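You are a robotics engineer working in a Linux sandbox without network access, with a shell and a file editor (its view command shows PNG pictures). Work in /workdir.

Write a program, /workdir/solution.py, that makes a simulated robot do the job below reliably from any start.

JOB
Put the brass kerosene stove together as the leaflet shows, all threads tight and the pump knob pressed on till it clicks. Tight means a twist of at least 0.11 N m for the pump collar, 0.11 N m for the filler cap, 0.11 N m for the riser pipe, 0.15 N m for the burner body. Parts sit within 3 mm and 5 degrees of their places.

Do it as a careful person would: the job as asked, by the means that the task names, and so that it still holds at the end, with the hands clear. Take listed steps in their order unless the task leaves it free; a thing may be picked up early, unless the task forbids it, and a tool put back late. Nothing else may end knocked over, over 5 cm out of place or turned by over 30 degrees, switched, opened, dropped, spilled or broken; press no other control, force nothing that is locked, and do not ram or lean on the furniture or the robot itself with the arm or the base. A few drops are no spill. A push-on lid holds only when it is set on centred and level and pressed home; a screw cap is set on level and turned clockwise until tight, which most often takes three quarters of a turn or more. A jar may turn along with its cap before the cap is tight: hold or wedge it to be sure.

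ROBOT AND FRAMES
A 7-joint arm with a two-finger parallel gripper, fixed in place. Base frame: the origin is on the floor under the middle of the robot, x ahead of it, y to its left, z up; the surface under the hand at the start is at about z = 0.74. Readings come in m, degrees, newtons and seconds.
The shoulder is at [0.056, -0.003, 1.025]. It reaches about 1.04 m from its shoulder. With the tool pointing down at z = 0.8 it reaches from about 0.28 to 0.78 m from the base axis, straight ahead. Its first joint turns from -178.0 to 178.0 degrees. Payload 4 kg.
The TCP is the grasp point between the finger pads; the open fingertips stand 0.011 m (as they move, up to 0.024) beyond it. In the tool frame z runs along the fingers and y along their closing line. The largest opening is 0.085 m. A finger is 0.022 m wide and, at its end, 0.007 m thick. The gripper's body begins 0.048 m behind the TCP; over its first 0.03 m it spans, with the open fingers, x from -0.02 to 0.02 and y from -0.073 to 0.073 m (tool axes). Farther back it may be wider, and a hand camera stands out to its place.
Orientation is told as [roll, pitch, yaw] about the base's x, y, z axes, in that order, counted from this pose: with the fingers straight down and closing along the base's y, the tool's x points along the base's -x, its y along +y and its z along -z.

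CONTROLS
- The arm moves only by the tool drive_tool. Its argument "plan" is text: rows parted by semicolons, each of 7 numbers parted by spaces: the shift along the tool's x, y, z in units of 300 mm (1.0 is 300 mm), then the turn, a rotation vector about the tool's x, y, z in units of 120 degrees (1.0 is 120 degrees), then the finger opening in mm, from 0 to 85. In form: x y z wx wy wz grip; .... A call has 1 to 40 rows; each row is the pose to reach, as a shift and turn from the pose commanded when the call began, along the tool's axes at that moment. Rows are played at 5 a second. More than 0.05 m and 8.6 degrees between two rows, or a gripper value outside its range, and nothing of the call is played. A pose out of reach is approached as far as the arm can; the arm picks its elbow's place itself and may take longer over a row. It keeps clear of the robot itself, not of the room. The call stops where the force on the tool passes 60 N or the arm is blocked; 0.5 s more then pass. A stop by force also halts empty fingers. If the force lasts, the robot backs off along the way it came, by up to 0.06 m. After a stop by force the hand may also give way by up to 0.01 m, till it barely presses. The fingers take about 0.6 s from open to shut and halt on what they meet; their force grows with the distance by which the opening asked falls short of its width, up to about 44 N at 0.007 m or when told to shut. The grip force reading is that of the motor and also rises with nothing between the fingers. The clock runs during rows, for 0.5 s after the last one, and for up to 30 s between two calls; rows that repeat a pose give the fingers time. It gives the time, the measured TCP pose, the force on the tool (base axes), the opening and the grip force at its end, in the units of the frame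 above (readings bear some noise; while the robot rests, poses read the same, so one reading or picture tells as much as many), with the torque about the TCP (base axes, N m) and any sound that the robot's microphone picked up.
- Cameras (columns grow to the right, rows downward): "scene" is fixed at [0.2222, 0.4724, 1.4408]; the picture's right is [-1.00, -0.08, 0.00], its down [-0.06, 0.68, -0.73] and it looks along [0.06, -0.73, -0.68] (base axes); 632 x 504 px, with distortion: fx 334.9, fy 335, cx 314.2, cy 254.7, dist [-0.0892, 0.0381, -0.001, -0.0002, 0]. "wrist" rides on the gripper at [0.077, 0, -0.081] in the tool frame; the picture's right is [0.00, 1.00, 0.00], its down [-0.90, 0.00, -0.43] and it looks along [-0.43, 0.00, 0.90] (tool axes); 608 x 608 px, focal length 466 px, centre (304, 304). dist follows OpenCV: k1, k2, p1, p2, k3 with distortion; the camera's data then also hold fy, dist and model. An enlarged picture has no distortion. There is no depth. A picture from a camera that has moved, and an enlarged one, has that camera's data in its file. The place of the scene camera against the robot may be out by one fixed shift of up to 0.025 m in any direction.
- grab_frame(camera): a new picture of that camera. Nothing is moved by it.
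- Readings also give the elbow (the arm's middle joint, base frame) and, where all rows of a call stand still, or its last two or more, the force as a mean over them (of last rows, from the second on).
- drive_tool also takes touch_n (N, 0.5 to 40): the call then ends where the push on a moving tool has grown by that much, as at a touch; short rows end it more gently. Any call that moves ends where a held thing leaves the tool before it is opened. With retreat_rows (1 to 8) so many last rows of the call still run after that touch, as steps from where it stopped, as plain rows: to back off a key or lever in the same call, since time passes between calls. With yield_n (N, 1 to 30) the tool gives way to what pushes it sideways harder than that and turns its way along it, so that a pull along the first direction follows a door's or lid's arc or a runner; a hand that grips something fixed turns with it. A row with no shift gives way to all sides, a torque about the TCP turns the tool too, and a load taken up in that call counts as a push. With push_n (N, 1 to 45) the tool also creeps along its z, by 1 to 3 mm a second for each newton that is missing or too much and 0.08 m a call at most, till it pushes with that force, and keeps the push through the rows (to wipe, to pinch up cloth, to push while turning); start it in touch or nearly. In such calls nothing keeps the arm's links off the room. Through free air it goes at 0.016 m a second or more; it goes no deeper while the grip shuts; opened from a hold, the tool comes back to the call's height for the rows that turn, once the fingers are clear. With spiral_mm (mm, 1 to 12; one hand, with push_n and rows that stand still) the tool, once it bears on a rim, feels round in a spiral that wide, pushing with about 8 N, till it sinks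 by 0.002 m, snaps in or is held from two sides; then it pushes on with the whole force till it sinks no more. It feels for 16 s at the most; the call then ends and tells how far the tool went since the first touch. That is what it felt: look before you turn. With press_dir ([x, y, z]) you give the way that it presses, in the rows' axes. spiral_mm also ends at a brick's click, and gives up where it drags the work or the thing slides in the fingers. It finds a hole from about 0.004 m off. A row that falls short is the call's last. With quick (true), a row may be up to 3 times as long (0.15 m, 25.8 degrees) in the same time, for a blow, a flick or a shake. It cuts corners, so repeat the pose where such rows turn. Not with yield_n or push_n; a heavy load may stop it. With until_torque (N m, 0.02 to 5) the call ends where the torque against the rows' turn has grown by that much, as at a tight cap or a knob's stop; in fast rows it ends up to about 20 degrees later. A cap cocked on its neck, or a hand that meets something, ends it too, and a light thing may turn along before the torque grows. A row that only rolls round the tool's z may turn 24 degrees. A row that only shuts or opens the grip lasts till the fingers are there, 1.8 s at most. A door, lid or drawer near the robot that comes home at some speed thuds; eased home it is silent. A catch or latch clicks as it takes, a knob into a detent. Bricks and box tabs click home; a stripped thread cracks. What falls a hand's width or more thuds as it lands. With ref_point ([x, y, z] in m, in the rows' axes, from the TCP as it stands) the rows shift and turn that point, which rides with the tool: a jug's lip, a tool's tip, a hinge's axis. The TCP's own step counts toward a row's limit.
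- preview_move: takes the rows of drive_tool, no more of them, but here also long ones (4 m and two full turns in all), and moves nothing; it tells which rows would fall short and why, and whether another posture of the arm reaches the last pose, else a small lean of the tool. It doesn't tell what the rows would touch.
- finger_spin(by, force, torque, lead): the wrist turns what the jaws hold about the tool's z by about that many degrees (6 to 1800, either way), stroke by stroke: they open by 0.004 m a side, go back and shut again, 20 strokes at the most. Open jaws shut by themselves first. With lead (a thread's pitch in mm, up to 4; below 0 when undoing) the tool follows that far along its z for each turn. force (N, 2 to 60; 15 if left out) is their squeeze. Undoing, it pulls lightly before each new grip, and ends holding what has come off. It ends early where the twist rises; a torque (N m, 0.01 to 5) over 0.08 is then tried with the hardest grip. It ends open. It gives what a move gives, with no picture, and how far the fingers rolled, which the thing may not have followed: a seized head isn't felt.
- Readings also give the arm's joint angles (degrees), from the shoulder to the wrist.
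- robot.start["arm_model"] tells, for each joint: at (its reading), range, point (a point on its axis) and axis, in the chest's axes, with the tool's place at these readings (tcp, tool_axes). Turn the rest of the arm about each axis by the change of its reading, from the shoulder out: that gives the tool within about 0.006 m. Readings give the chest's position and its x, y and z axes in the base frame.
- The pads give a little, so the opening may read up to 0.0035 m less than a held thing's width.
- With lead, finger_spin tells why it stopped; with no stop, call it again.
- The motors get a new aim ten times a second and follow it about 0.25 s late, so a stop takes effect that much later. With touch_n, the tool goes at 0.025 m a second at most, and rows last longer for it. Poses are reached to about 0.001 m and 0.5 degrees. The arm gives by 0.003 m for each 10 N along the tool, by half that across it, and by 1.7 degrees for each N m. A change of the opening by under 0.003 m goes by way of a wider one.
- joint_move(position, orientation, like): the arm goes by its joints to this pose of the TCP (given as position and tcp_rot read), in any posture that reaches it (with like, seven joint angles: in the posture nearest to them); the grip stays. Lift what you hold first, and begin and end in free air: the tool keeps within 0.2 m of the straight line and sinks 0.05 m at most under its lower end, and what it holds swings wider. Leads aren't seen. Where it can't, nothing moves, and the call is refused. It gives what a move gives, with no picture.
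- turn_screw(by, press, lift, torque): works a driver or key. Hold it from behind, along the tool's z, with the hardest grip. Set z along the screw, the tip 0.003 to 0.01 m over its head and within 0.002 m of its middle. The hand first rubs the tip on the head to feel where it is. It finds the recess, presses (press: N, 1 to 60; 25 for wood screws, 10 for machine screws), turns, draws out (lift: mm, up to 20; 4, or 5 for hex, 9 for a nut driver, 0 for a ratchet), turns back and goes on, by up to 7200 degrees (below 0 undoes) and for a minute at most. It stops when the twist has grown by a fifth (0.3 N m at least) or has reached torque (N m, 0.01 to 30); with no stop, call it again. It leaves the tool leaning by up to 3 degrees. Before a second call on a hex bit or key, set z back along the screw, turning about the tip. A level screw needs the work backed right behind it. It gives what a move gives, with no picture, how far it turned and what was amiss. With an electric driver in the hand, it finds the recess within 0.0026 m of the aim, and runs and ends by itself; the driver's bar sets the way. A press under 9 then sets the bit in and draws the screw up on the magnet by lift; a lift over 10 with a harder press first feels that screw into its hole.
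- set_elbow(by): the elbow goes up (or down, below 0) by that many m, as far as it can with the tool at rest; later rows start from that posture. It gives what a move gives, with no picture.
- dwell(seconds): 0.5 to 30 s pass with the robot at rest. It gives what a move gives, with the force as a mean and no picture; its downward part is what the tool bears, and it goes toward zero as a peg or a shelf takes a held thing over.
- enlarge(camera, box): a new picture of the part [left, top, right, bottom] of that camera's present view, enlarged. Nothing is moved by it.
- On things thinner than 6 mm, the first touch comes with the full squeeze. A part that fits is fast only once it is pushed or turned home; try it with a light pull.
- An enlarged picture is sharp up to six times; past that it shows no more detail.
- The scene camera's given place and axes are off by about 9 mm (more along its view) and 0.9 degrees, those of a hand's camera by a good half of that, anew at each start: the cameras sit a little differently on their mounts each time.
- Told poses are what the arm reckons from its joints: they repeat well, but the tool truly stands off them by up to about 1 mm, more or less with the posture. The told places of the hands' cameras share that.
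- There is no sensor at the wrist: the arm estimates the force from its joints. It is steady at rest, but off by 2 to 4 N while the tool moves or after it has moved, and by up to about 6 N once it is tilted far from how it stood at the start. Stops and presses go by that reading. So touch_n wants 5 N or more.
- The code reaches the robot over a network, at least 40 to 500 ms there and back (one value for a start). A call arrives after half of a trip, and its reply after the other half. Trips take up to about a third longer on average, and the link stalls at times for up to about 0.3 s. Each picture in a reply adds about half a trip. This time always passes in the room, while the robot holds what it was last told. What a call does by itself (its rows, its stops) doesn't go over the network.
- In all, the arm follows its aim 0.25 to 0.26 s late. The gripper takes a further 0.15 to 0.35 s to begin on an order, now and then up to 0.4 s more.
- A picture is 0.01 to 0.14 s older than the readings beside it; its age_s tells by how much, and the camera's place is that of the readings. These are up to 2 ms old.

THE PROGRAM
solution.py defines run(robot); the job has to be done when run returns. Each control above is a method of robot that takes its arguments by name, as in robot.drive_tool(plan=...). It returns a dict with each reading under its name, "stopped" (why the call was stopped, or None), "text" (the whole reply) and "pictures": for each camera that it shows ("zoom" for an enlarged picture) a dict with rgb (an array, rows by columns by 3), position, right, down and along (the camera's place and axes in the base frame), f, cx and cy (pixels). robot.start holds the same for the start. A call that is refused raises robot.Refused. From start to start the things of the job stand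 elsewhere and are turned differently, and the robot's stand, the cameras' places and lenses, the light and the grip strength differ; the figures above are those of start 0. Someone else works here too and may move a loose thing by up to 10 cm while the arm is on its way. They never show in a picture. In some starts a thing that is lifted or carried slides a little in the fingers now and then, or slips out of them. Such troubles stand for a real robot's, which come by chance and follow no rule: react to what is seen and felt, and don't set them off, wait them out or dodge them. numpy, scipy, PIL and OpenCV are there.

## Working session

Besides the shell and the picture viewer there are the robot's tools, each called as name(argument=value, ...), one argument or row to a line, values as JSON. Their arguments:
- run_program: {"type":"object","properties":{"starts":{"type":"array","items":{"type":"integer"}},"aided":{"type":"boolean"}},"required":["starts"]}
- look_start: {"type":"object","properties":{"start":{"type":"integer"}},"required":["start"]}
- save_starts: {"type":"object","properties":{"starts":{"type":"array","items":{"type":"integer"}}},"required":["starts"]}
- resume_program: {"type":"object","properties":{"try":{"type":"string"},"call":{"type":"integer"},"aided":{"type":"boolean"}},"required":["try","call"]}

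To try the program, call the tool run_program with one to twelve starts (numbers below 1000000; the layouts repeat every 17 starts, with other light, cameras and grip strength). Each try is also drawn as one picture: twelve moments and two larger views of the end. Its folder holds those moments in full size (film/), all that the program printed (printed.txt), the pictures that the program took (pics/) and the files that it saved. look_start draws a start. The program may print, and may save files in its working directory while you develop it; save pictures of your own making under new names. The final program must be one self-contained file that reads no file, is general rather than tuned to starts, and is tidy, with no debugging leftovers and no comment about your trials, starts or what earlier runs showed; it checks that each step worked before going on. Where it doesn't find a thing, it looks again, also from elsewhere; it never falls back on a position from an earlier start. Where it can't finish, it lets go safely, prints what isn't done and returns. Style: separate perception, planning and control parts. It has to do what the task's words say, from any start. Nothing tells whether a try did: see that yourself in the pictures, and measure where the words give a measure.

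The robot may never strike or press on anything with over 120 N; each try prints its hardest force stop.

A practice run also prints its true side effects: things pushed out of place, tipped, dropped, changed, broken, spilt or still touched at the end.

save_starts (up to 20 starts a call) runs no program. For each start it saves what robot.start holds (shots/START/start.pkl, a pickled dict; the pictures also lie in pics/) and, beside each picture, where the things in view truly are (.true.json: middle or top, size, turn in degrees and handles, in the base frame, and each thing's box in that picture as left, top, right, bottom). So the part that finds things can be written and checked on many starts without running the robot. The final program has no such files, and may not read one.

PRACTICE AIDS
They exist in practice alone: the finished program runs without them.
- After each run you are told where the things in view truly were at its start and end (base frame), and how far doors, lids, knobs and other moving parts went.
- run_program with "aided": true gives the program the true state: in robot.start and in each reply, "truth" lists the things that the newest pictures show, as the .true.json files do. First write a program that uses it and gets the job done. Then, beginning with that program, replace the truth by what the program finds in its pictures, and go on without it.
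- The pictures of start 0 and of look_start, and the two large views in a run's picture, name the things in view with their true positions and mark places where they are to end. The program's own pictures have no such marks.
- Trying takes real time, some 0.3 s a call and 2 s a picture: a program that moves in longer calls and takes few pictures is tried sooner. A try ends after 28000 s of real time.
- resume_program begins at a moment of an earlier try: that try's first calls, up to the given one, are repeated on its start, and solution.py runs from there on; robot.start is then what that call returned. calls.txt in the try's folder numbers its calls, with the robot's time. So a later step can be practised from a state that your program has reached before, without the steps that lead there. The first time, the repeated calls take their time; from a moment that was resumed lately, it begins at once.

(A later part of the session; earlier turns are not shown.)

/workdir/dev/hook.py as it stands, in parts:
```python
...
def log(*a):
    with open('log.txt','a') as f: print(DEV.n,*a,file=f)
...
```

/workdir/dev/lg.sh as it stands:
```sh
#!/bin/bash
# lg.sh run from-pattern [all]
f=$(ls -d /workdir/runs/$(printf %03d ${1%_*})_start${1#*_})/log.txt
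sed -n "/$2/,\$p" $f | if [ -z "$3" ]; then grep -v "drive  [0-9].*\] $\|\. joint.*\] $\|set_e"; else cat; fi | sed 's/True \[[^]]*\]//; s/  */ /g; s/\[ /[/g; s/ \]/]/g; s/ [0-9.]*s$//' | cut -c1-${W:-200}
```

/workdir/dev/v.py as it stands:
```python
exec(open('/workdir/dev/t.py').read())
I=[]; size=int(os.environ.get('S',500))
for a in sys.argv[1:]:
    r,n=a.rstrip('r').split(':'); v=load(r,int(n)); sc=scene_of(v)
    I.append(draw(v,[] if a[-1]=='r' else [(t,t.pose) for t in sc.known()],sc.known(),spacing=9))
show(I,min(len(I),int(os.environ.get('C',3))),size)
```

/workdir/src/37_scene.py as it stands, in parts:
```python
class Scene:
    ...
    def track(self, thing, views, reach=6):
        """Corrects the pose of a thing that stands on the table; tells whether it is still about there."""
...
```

run_program(
  starts=[1,2,4,5,7,8],
  aided=true,
)

```text
start 1: the program ran to its end; ended at 902 s after 326 calls; force stops 0; side effects: none; picture: runs/024_start1/film.png
truly, at the start (base frame, m): stove tank middle [0.505, 0.186, 0.803], turned -49.0 degrees; pump rod middle [0.422, 0.379, 0.79], turned -18.0 degrees; spirit cup middle [0.698, 0.139, 0.747], turned -117.0 degrees; burner thimble middle [0.677, 0.042, 0.748], turned 29.0 degrees; flame cap middle [0.364, 0.239, 0.752], turned 64.0 degrees; wind shield middle [0.205, 0.38, 0.765], turned 41.0 degrees; stove leg middle [0.38, 0.393, 0.835], turned -18.0 degrees; stove leg middle [0.337, 0.407, 0.835], turned -18.0 degrees; stove leg middle [0.294, 0.421, 0.835], turned -18.0 degrees; pan ring middle [0.909, 0.088, 0.75], turned 12.0 degrees; filler cap middle [0.543, -0.016, 0.75], turned 78.0 degrees; riser pipe middle [0.465, 0.366, 0.809], turned -18.0 degrees; pump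 collar middle [0.585, -0.077, 0.748], turned 69.0 degrees; burner body middle [0.721, -0.017, 0.761], turned -19.0 degrees; pump knob middle [0.373, 0.101, 0.753], turned -139.0 degrees
truly, at the end (base frame, m): stove tank middle [0.505, 0.186, 0.803], turned -49.0 degrees; spirit cup middle [0.513, 0.193, 0.867], turned -75.0 degrees; flame cap middle [0.513, 0.193, 0.908], turned 46.0 degrees; wind shield middle [0.513, 0.193, 0.895], turned -9.0 degrees; stove leg middle [0.442, 0.131, 0.851], turned -39.0 degrees; stove leg middle [0.603, 0.163, 0.851], turned -59.0 degrees; stove leg middle [0.496, 0.285, 0.851], turned -48.0 degrees; pan ring middle [0.505, 0.186, 0.937], turned -49.0 degrees; filler cap middle [0.459, 0.212, 0.826], turned 111.0 degrees; riser pipe middle [0.513, 0.193, 0.844], turned -37.0 degrees; pump collar middle [0.524, 0.136, 0.863], turned 102.0 degrees; burner body middle [0.513, 0.193, 0.885], turned -18.0 degrees; pump knob middle [0.525, 0.135, 0.9], turned -79.0 degrees; peg block middle [0.38, 0.393, 0.764], turned 162.0 degrees; leaflet middle [0.677, 0.483, 0.873], turned -43.0 degrees

start 2: the program ran to its end; ended at 900 s after 325 calls; force stops 0; side effects: stove ring is still touched; picture: runs/024_start2/film.png
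truly, at the start (base frame, m): stove tank middle [0.564, 0.142, 0.803], turned 99.0 degrees; spirit cup middle [0.737, -0.129, 0.747], turned -131.0 degrees; burner thimble middle [0.72, -0.024, 0.748], turned -58.0 degrees; flame cap middle [0.34, 0.212, 0.752], turned 168.0 degrees; wind shield middle [0.415, 0.53, 0.765], turned -35.0 degrees; stove leg middle [0.408, 0.378, 0.835], turned -39.0 degrees; stove leg middle [0.373, 0.406, 0.835], turned -39.0 degrees; stove leg middle [0.338, 0.434, 0.835], turned -39.0 degrees; pan ring middle [0.882, 0.023, 0.75], turned -59.0 degrees; filler cap middle [0.664, -0.07, 0.75], turned 12.0 degrees; riser pipe middle [0.478, 0.321, 0.809], turned -39.0 degrees; pump collar middle [0.39, 0.26, 0.748], turned 92.0 degrees; burner body middle [0.799, 0.176, 0.761], turned -48.0 degrees; pump knob middle [0.794, -0.225, 0.753], turned 142.0 degrees
truly, at the end (base frame, m): stove tank middle [0.564, 0.143, 0.803], turned 98.0 degrees; spirit cup middle [0.552, 0.141, 0.867], turned -100.0 degrees; flame cap middle [0.552, 0.141, 0.908], turned 147.0 degrees; wind shield middle [0.553, 0.141, 0.895], turned -77.0 degrees; stove leg middle [0.645, 0.155, 0.851], turned -72.0 degrees; stove leg middle [0.494, 0.214, 0.851], turned -61.0 degrees; stove leg middle [0.518, 0.053, 0.851], turned -92.0 degrees; pan ring middle [0.547, 0.129, 0.983], turned -22.0 degrees; filler cap middle [0.588, 0.095, 0.826], turned 31.0 degrees; riser pipe middle [0.552, 0.141, 0.844], turned -38.0 degrees; pump collar middle [0.574, 0.195, 0.863], turned 71.0 degrees; burner body middle [0.552, 0.141, 0.885], turned -60.0 degrees; pump knob middle [0.574, 0.196, 0.9], turned -149.0 degrees; peg block middle [0.408, 0.377, 0.764], turned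 141.0 degrees
Trouble("the pan ring isn't seen between the fingers") [('install', 1240), ('install', 1157), ('aim', 1103)]

start 4: the program ran to its end; ended at 389 s after 118 calls; force stops 0; side effects: none; picture: runs/024_start4/film.png
truly, at the start (base frame, m): stove tank middle [0.558, 0.236, 0.803], turned 141.0 degrees; pump rod middle [0.424, 0.383, 0.79], turned -57.0 degrees; spirit cup middle [0.531, 0.041, 0.747], turned -28.0 degrees; burner thimble middle [0.892, 0.043, 0.748], turned 52.0 degrees; flame cap middle [0.228, 0.472, 0.752], turned 152.0 degrees; wind shield middle [0.291, 0.329, 0.765], turned 73.0 degrees; stove leg middle [0.399, 0.421, 0.835], turned -57.0 degrees; stove leg middle [0.375, 0.459, 0.835], turned -57.0 degrees; stove leg middle [0.35, 0.496, 0.835], turned -57.0 degrees; pan ring middle [0.802, 0.161, 0.75], turned 132.0 degrees; filler cap middle [0.633, 0.397, 0.75], turned -102.0 degrees; riser pipe middle [0.449, 0.346, 0.809], turned -57.0 degrees; pump collar middle [0.709, -0.064, 0.748], turned 126.0 degrees; burner body middle [0.644, -0.001, 0.761], turned 111.0 degrees; pump knob middle [0.607, 0.082, 0.753], turned -133.0 degrees; peg block middle [0.399, 0.421, 0.764], turned 123.0 degrees
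truly, at the end (base frame, m): stove tank middle [0.558, 0.236, 0.803], turned 142.0 degrees; pump rod middle [0.53, 0.282, 0.853], turned -110.0 degrees; spirit cup middle [0.531, 0.041, 0.747], turned -28.0 degrees; burner thimble middle [0.892, 0.043, 0.748], turned 52.0 degrees; flame cap middle [0.228, 0.472, 0.752], turned 152.0 degrees; wind shield middle [0.291, 0.329, 0.765], turned 73.0 degrees; stove leg middle [0.399, 0.421, 0.835], turned -57.0 degrees; stove leg middle [0.374, 0.459, 0.835], turned -57.0 degrees; stove leg middle [0.35, 0.496, 0.835], turned -57.0 degrees; pan ring middle [0.802, 0.161, 0.75], turned 132.0 degrees; filler cap middle [0.609, 0.219, 0.826], turned -108.0 degrees; riser pipe middle [0.551, 0.227, 0.844], turned -98.0 degrees; pump collar middle [0.786, -0.042, 0.748], turned 132.0 degrees; burner body middle [0.644, -0.001, 0.761], turned 111.0 degrees; pump knob middle [0.607, 0.082, 0.753], turned -133.0 degrees; idli plate middle [0.864, -0.2, 0.754], turned -45.0 degrees
Trouble('the fingers missed the pump collar') [('install', 1240), ('install', 1156), ('pick', 1080)]

start 5: the program ran to its end; ended at 866 s after 303 calls; force stops 0; side effects: none; picture: runs/024_start5/film.png
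truly, at the start (base frame, m): stove tank middle [0.476, 0.278, 0.803], turned -45.0 degrees; pump rod middle [0.356, 0.455, 0.79], turned -39.0 degrees; spirit cup middle [0.498, 0.478, 0.747], turned 156.0 degrees; burner thimble middle [0.574, 0.154, 0.748], turned -63.0 degrees; flame cap middle [0.399, 0.567, 0.752], turned 126.0 degrees; wind shield middle [0.241, 0.428, 0.765], turned -175.0 degrees; stove leg middle [0.321, 0.483, 0.835], turned -39.0 degrees; stove leg middle [0.286, 0.512, 0.835], turned -39.0 degrees; stove leg middle [0.252, 0.541, 0.835], turned -39.0 degrees; pan ring middle [0.867, 0.206, 0.75], turned -45.0 degrees; filler cap middle [0.441, 0.129, 0.75], turned 166.0 degrees; riser pipe middle [0.39, 0.426, 0.809], turned -39.0 degrees; pump collar middle [0.324, 0.348, 0.748], turned 129.0 degrees; burner body middle [0.642, 0.363, 0.761], turned -122.0 degrees; pump knob middle [0.642, 0.017, 0.753], turned -40.0 degrees; peg block middle [0.321, 0.483, 0.764], turned 141.0 degrees
truly, at the end (base frame, m): stove tank middle [0.477, 0.278, 0.803], turned -45.0 degrees; flame cap middle [0.485, 0.286, 0.908], turned 101.0 degrees; wind shield middle [0.485, 0.286, 0.895], turned 131.0 degrees; stove leg middle [0.418, 0.219, 0.851], turned -65.0 degrees; stove leg middle [0.575, 0.262, 0.851], turned -75.0 degrees; stove leg middle [0.46, 0.376, 0.851], turned -64.0 degrees; pan ring middle [0.927, 0.139, 0.75], turned -46.0 degrees; filler cap middle [0.429, 0.3, 0.826], turned -177.0 degrees; pump collar middle [0.5, 0.23, 0.863], turned 101.0 degrees; burner body middle [0.485, 0.286, 0.885], turned -141.0 degrees; pump knob middle [0.501, 0.229, 0.9], turned 36.0 degrees; leaflet middle [0.686, 0.562, 0.873], turned -47.0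 degrees; idli plate middle [0.829, -0.164, 0.754], turned -45.0 degrees
error("OpenCV(4.12.0) :-1: error: (-5:Bad argument) in function 'warpAffine'\n> Overload resolution failed:\n>  - Can't parse 'dsize'. Expected sequen [('find', 698), ('spots', 586), ('share', 579)]

start 7: the program ran to its end; ended at 827 s after 299 calls; force stops 0; side effects: stove ring is still touched; picture: runs/024_start7/film.png
truly, at the start (base frame, m): stove tank middle [0.469, -0.203, 0.803], turned -87.0 degrees; pump rod middle [0.565, 0.0, 0.79], turned -82.0 degrees; flame cap middle [0.402, 0.028, 0.752], turned -86.0 degrees; wind shield middle [0.305, -0.155, 0.765], turned -105.0 degrees; stove leg middle [0.559, 0.044, 0.835], turned -82.0 degrees; stove leg middle [0.552, 0.089, 0.835], turned -82.0 degrees; stove leg middle [0.546, 0.134, 0.835], turned -82.0 degrees; pan ring middle [0.575, -0.518, 0.75], turned -89.0 degrees; riser pipe middle [0.571, -0.045, 0.809], turned -82.0 degrees; peg block middle [0.559, 0.044, 0.764], turned 98.0 degrees; leaflet middle [0.768, -0.099, 0.873], turned -96.0 degrees
truly, at the end (base frame, m): stove tank middle [0.469, -0.203, 0.803], turned -87.0 degrees; spirit cup middle [0.48, -0.202, 0.867], turned -179.0 degrees; flame cap middle [0.48, -0.202, 0.908], turned -113.0 degrees; wind shield middle [0.481, -0.202, 0.895], turned -103.0 degrees; stove leg middle [0.386, -0.208, 0.851], turned -127.0 degrees; stove leg middle [0.531, -0.281, 0.851], turned -112.0 degrees; stove leg middle [0.522, -0.119, 0.851], turned -119.0 degrees; pan ring middle [0.469, -0.204, 0.985], turned -87.0 degrees; filler cap middle [0.448, -0.154, 0.826], turned 177.0 degrees; pump collar middle [0.454, -0.254, 0.863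], turned 147.0 degrees; burner body middle [0.48, -0.203, 0.885], turned -174.0 degrees; pump knob middle [0.453, -0.255, 0.9], turned 12.0 degrees; peg block middle [0.558, 0.044, 0.764], turned 98.0 degrees; leaflet middle [0.768, -0.099, 0.873], turned -96.0 degrees
Trouble("the pan ring isn't seen between the fingers") [('install', 1240), ('install', 1157), ('aim', 1103)]

start 8: the program ran to its end; ended at 901 s after 322 calls; force stops 0; side effects: stove ring is still touched; picture: runs/024_start8/film.png
truly, at the start (base frame, m): stove tank middle [0.344, -0.245, 0.803], turned -145.0 degrees; pump rod middle [0.396, -0.025, 0.79], turned -76.0 degrees; spirit cup middle [0.389, -0.611, 0.747], turned 52.0 degrees; burner thimble middle [0.329, -0.531, 0.748], turned -7.0 degrees; flame cap middle [0.597, -0.069, 0.752], turned -118.0 degrees; wind shield middle [0.506, -0.061, 0.765], turned -7.0 degrees; stove leg middle [0.385, 0.019, 0.835], turned -76.0 degrees; stove leg middle [0.374, 0.063, 0.835], turned -76.0 degrees; stove leg middle [0.363, 0.106, 0.835], turned -76.0 degrees; pan ring middle [0.684, -0.555, 0.75], turned 146.0 degrees; filler cap middle [0.581, -0.382, 0.75], turned 109.0 degrees; riser pipe middle [0.407, -0.068, 0.809], turned -76.0 degrees; pump collar middle [0.378, -0.464, 0.748], turned 137.0 degrees; burner body middle [0.562, -0.303, 0.761], turned -173.0 degrees; pump knob middle [0.449, -0.489, 0.753], turned 156.0 degrees; peg block middle [0.385, 0.019, 0.764], turned 104.0 degrees
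truly, at the end (base frame, m): stove tank middle [0.343, -0.244, 0.803], turned -146.0 degrees; spirit cup middle [0.349, -0.254, 0.867], turned 66.0 degrees; flame cap middle [0.35, -0.253, 0.908], turned -143.0 degrees; wind shield middle [0.35, -0.254, 0.895], turned -42.0 degrees; stove leg middle [0.297, -0.176, 0.851], turned -115.0 degrees; stove leg middle [0.308, -0.338, 0.851], turned -146.0 degrees; stove leg middle [0.443, -0.247, 0.851], turned -136.0 degrees; pan ring middle [0.347, -0.243, 0.984], turned -146.0 degrees; filler cap middle [0.375, -0.201, 0.826], turned 113.0 degrees; riser pipe middle [0.349, -0.254, 0.844], turned -105.0 degrees; pump collar middle [0.291, -0.258, 0.863], turned 151.0 degrees; burner body middle [0.349, -0.254, 0.885], turned 144.0 degrees; pump knob middle [0.291, -0.258, 0.9], turned -179.0 degrees; peg block middle [0.385, 0.019, 0.764], turned 104.0 degrees
Trouble("the pan ring isn't seen between the fingers") [('install', 1240), ('install', 1157), ('aim', 1103)]
```

```bash
cd /workdir; cat > dev/ev.py <<'EOF'
import sys,glob,re,numpy as np
for d in sorted(sum([glob.glob('/workdir/runs/%03d_start%s'%(int(a.split('_')[0]),(a.split('_')+['*'])[1])) for a in sys.argv[1:]],[])):
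    L=open(d+'/log.txt').read().split('\n'); print('##',d[14:],'rolled',[int(float(x)) for x in re.findall(r'rolled: ([-\d.]+)',' '.join(L))]); part=''
    for l in L:
        l=re.sub(r' +',' ',l).replace('[ ','[').replace(' ]',']')
        if '=====' in l: part=l.split('= ')[1].rsplit(' ',1)[0]
        m=re.search(r'< track.* d \[([^\]]*)\] sup ([-\d.]+)',l); n=l.split(' ')[0]
        if m:
            dd=np.array(m[1].split(),float)
            if np.hypot(*dd[:2])>3 or abs(dd[2])>3 or float(m[2])<0.42 or 'False' in l: print(' ',re.sub(r'True \[[^\]]*\] | [\d.]+s$|track_?| v\[.*?\]','',l)[:150])
        elif 'spiral' in l: print(' ',n,part,'spiral',l.split('touch: ')[-1][:60])
        elif re.search('TRUE|TROUBLE|  !| ! |NOTE',l): print(' ',l[:150])
        elif ' . ' in l and re.search(r"heard(?!: snap)|stopped(?! in row \d+: touch|: the twist)|reach",l) and 'set_e' not in l: print(' ',n,part,l[l.index("['"):][:150] if "['" in l else l[-150:])
EOF
python3 dev/ev.py 24
```

```text
## 024_start1 rolled [930, 143, 920, 143, 930, 143, 920, 144]
  5 ! the robot refused joint_move: it found no way there; nothing moved
  230 wind shield spiral [-0.0037, -0.0019, -0.0019]', 'stopped in row 5: it sank and
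  273 < mounted stove leg d [-3. -0.9 -1.8] sup 0.68 err [-2.6 -0.4 -3.5] tilt 0.1/0
## 024_start2 rolled [920, 131, 920, 143, 910, 144, 920, 144]
  5 ! the robot refused joint_move: it found no way there; nothing moved
  166 TRUE MOVE burner thimble [0.72, -0.024, 0.748] [0.706, -0.076, 0.748] yaw -58.0 -61.0 tilt 0
  167 <  burner thimble False [720. -24.7 740.] d [0. 0. 0.] sup 0.00 err [14. 51.3 0.] tilt 0.0/0
  322 < held pan ring False [542.7 192.9 974.4] d [-1.2 4. 1.2] sup 0.08 err [-10.1 71.1 1.5] tilt 1.1/0
  322 TROUBLE in aim the pan ring isn't seen between the fingers
## 024_start4 rolled [900, 154, 910, 143]
  74 < held riser pipe d [-0.1 -0.9 -4.1] sup 0.62 err [-0.7 -0.8 -0.3] tilt 0.2/0
  105 pump rod spiral [0.0019, 0.0002, -0.0011]']
  109 < mounted pump rod False [531.6 281.5 811.4] d [0. 0. 0.] sup 0.04 err [1.6 -1. 2.4] tilt 0.6/2
  113 TRUE MOVE pump collar [0.709, -0.064, 0.748] [0.768, -0.047, 0.748] yaw 126.0 131.0 tilt 0
  114 TRUE MOVE pump collar [0.768, -0.047, 0.748] [0.786, -0.042, 0.748] yaw 131.0 132.0 tilt 0
  116 TROUBLE in pick the fingers missed the pump collar
## 024_start5 rolled [920, 144, 920, 143, 920, 143, 920, 181]
  299 TRUE MOVE pan ring [0.867, 0.206, 0.75] [0.894, 0.176, 0.75] yaw -45.0 -46.0 tilt 0
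  300 TRUE MOVE pan ring [0.894, 0.176, 0.75] [0.906, 0.163, 0.75] yaw -46.0 -46.0 tilt 0
  301 TRUE MOVE pan ring [0.906, 0.163, 0.75] [0.927, 0.139, 0.75] yaw -46.0 -46.0 tilt 0
  301 <  pan ring False [875.9 215. 740.] d [0. 0. 0.] sup -0.00 err [-53.4 85.1 -0.] tilt 0.0/0
## 024_start7 rolled [940, 131, 930, 144, 930, 143, 930, 144]
  108 < lean pump rod d [1.9 0.5 3.5] sup 0.68 err [-1.3 0.5 -0.] tilt 1.6/2
  280 < held stove leg d [-1.3 -0.3 -4.2] sup 0.59 err [-4.2 0.7 -4.4] tilt 1.2/0
  297 < held pan ring False [524.5 -171.9 974.] d [3.8 3.4 -0.9] sup 0.08 err [60.4 39.9 -0.8] tilt 4.7/1
  297 TROUBLE in aim the pan ring isn't seen between the fingers
## 024_start8 rolled [940, 119, 940, 120, 960, 120, 940, 143]
  320 < held pan ring False [343.4 -196.3 976.1] d [-4.6 4.4 2.7] sup 0.10 err [-8.6 54.4 2.4] tilt 1.7/0
  320 TROUBLE in aim the pan ring isn't seen between the fingers
```

```bash
cd /workdir && dev/lg.sh 24_1 "aim wind" all | head -13 | grep -v " > "; echo; dev/lg.sh 24_4 "aim pump rod" all | grep -v " > "; S=400 C=4 python3 dev/v.py 24_1:225 24_4:98 24_4:109 24_7:280 2>&1 | tail -1
```

```text
220 . drive 717.2 [485.3 183.5 1002.3] [0.4 -0.1 -158.9] F [2.1 0.1 -0.5] w 60.7 j [-5. -4.] 
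222 < track_held wind shield d [-0.6 0.4 0.4] sup 0.69 v[222] err [0.1 0.5 0.4] tilt 0.8/1
222 < track tank d [0.1 -0.2 0.] sup 0.79 v[221, 222] err [0.6 1. 1.5] tilt 0.0/0
223 . drive 719.7 [514.1 193.5 1002.8] [-0.4 0.5 -158.9] F [0.1 0.3 -0.7] w 60.7 j [-5. -3.] 
224 . drive 721.2 [515.1 194. 970.4] [0. 0.8 -158.9] F [1.9 -0.9 -2.8] w 60.7 j [-5. -4.] 
225 . drive 722.2 [515.2 194. 970.3] [0. 0.8 -158.9] F [1.1 -1. -1.9] w 60.7 j [-5. -4.] 
226 . drive 723.3 [513.7 193.1 970.4] [0. 0.8 -158.9] F [1.9 0. -1.] w 60.7 j [-5. -4.] 
227 . drive 724.4 [513.7 193.1 970.2] [0. 0.8 -158.9] F [2.3 -0.7 -1.3] w 60.7 j [-5. -4.] 
228 . drive 725.6 [514.7 194.1 970.3] [0. 0.8 -158.9] F [0.7 -0.8 -1.5] w 60.7 j [-5. -4.] 
229 . drive {'touch_n': 7} 733.8 [515.5 194.2 920.5] [0. 0.7 -158.9] F [0.7 -1.2 -0.6] w 60.7 j [-5. -4.] ['stopped in row 38: touch']
230 . drive {'push_n': 10, 'spiral_mm': 3} 745.1 [512.7 192.5 917.4] [-0.3 2.2 -158.6] F [1.3 -0.7 -1.8] w 60.4 j [-5. -4.] ['the tool went since the first touch: [-0.0037, -0.0019, -0.0019]', 'stoppe

94 . drive 338.6 [517.9 272.3 991.7] [-0.2 0.2 -147.9] F [0.1 1.8 -1.5] w 5.9 j [-7. -1.] 
96 < track_held pump rod d [1.4 -0.2 1.9] sup 0.57 v[96] err [-0.5 -1.4 1.4] tilt 0.8/0
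96 < track tank d [0.3 0. 0.] sup 0.70 v[95, 96] err [-0.1 -1.5 1.5] tilt 0.0/0
97 . drive 340.6 [530. 280.5 991.6] [-0.7 -1. -147.9] F [0.6 0.5 -1.8] w 5.9 j [-7. -1.] 
98 . drive 342.1 [530.7 279.3 958.1] [-0.4 -0.6 -147.9] F [0.3 1.3 0.2] w 5.9 j [-7. -1.] 
99 . drive 343.1 [529.6 280.6 958.2] [-0.4 -0.6 -147.8] F [0.2 0.7 -0.2] w 5.9 j [-7. -1.] 
100 . drive 344.1 [529.7 280.6 958.3] [-0.4 -0.5 -147.9] F [0. 0.8 -0.3] w 5.9 j [-7. -1.] 
101 . drive 345.2 [530.5 279.3 959.1] [-0.4 -0.5 -147.9] F [0. 1.1 -0.5] w 5.9 j [-7. -1.] 
102 . drive 346.2 [529.3 279.4 958.8] [-0.4 -0.6 -147.8] F [0.2 0.8 -0.8] w 5.9 j [-7. -1.] 
103 . drive {'touch_n': 7} 354.9 [530.3 280.7 902.8] [-0.3 -0.5 -147.9] F [-0.4 0.4 5.9] w 5.9 j [-6. -2.] 
104 . drive {'touch_n': 7} 355.8 [529.8 280.5 902.6] [-0.4 -0.1 -147.8] F [-0.1 1.6 11.1] w 5.9 j [-7. -2.] 
105 . drive {'push_n': 10, 'spiral_mm': 3} 372.6 [531.7 280.7 901.5] [-0.9 -0.3 -148.9] F [-1.7 1.9 7.5] w 5.9 j [-7. -2.] ['the tool went since the first touch: [0.0019, 0.0002, -0.0011]']
106 . drive {'touch_n': 7} 374.4 [531.8 280.3 901.7] [-1.1 -0.3 -147.8] F [-1.2 3.1 -0.3] w 5.9 j [-7. -1.] ['stopped in row 4: touch']
107 . drive 375.6 [532.5 278. 900.7] [-0.4 -0.3 -147.8] F [0.6 0.9 -1.8] w 17.9 j [-7. -1.] 
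108 . drive 377.3 [532.3 278.7 946.6] [-0.4 -0.3 -147.8] F [-0.6 0.7 -2.2] w 17.9 j [-7. -1.] 
109 < track_mounted pump rod False [531.6 281.5 811.4] d [0. 0. 0.] sup 0.04 v[109] err [1.6 -1. 2.4] tilt 0.6/2
109 ===== pump collar 269
110 . drive 381.8 [706.6 -65.9 816.4] [0.2 9.6 169.8] F [-0.2 1.1 -1.1] w 52.1 j [4. -2.] 
112 < track pump collar d [-0.9 0.4 0.] sup 0.83 v[111, 112] err [0.2 -0.8 0.] tilt 0.0/0
113 TRUE MOVE pump collar [0.709, -0.064, 0.748] [0.768, -0.047, 0.748] yaw 126.0 131.0 tilt 0
113 . drive 383.7 [707.4 -64.1 797.9] [-0.1 10.1 169.9] F [-1.2 -0.2 0.4] w 52.1 j [4. -2.] 
114 TRUE MOVE pump collar [0.768, -0.047, 0.748] [0.786, -0.042, 0.748] yaw 131.0 132.0 tilt 0
114 . drive {'touch_n': 10} 385.7 [707.7 -64.1 768.4] [-0.1 10.1 169.9] F [-0.7 0.7 0.] w 52.1 j [4. -2.] 
115 . drive 386.7 [707.5 -65. 767.7] [-0.1 10.1 170.4] F [-0.2 0.6 0.1] w 52.1 j [4. -2.] 
116 . drive 388.6 [707.5 -64.9 767.7] [-0.1 10.1 170.4] F [-0.9 0.5 -0.4] w 0.0 j [4. -2.] 
116 TROUBLE in pick the fingers missed the pump collar
FileNotFoundError: [Errno 2] No such file or directory: '/workdir/runs/024_start1/v0225.pkl'
```

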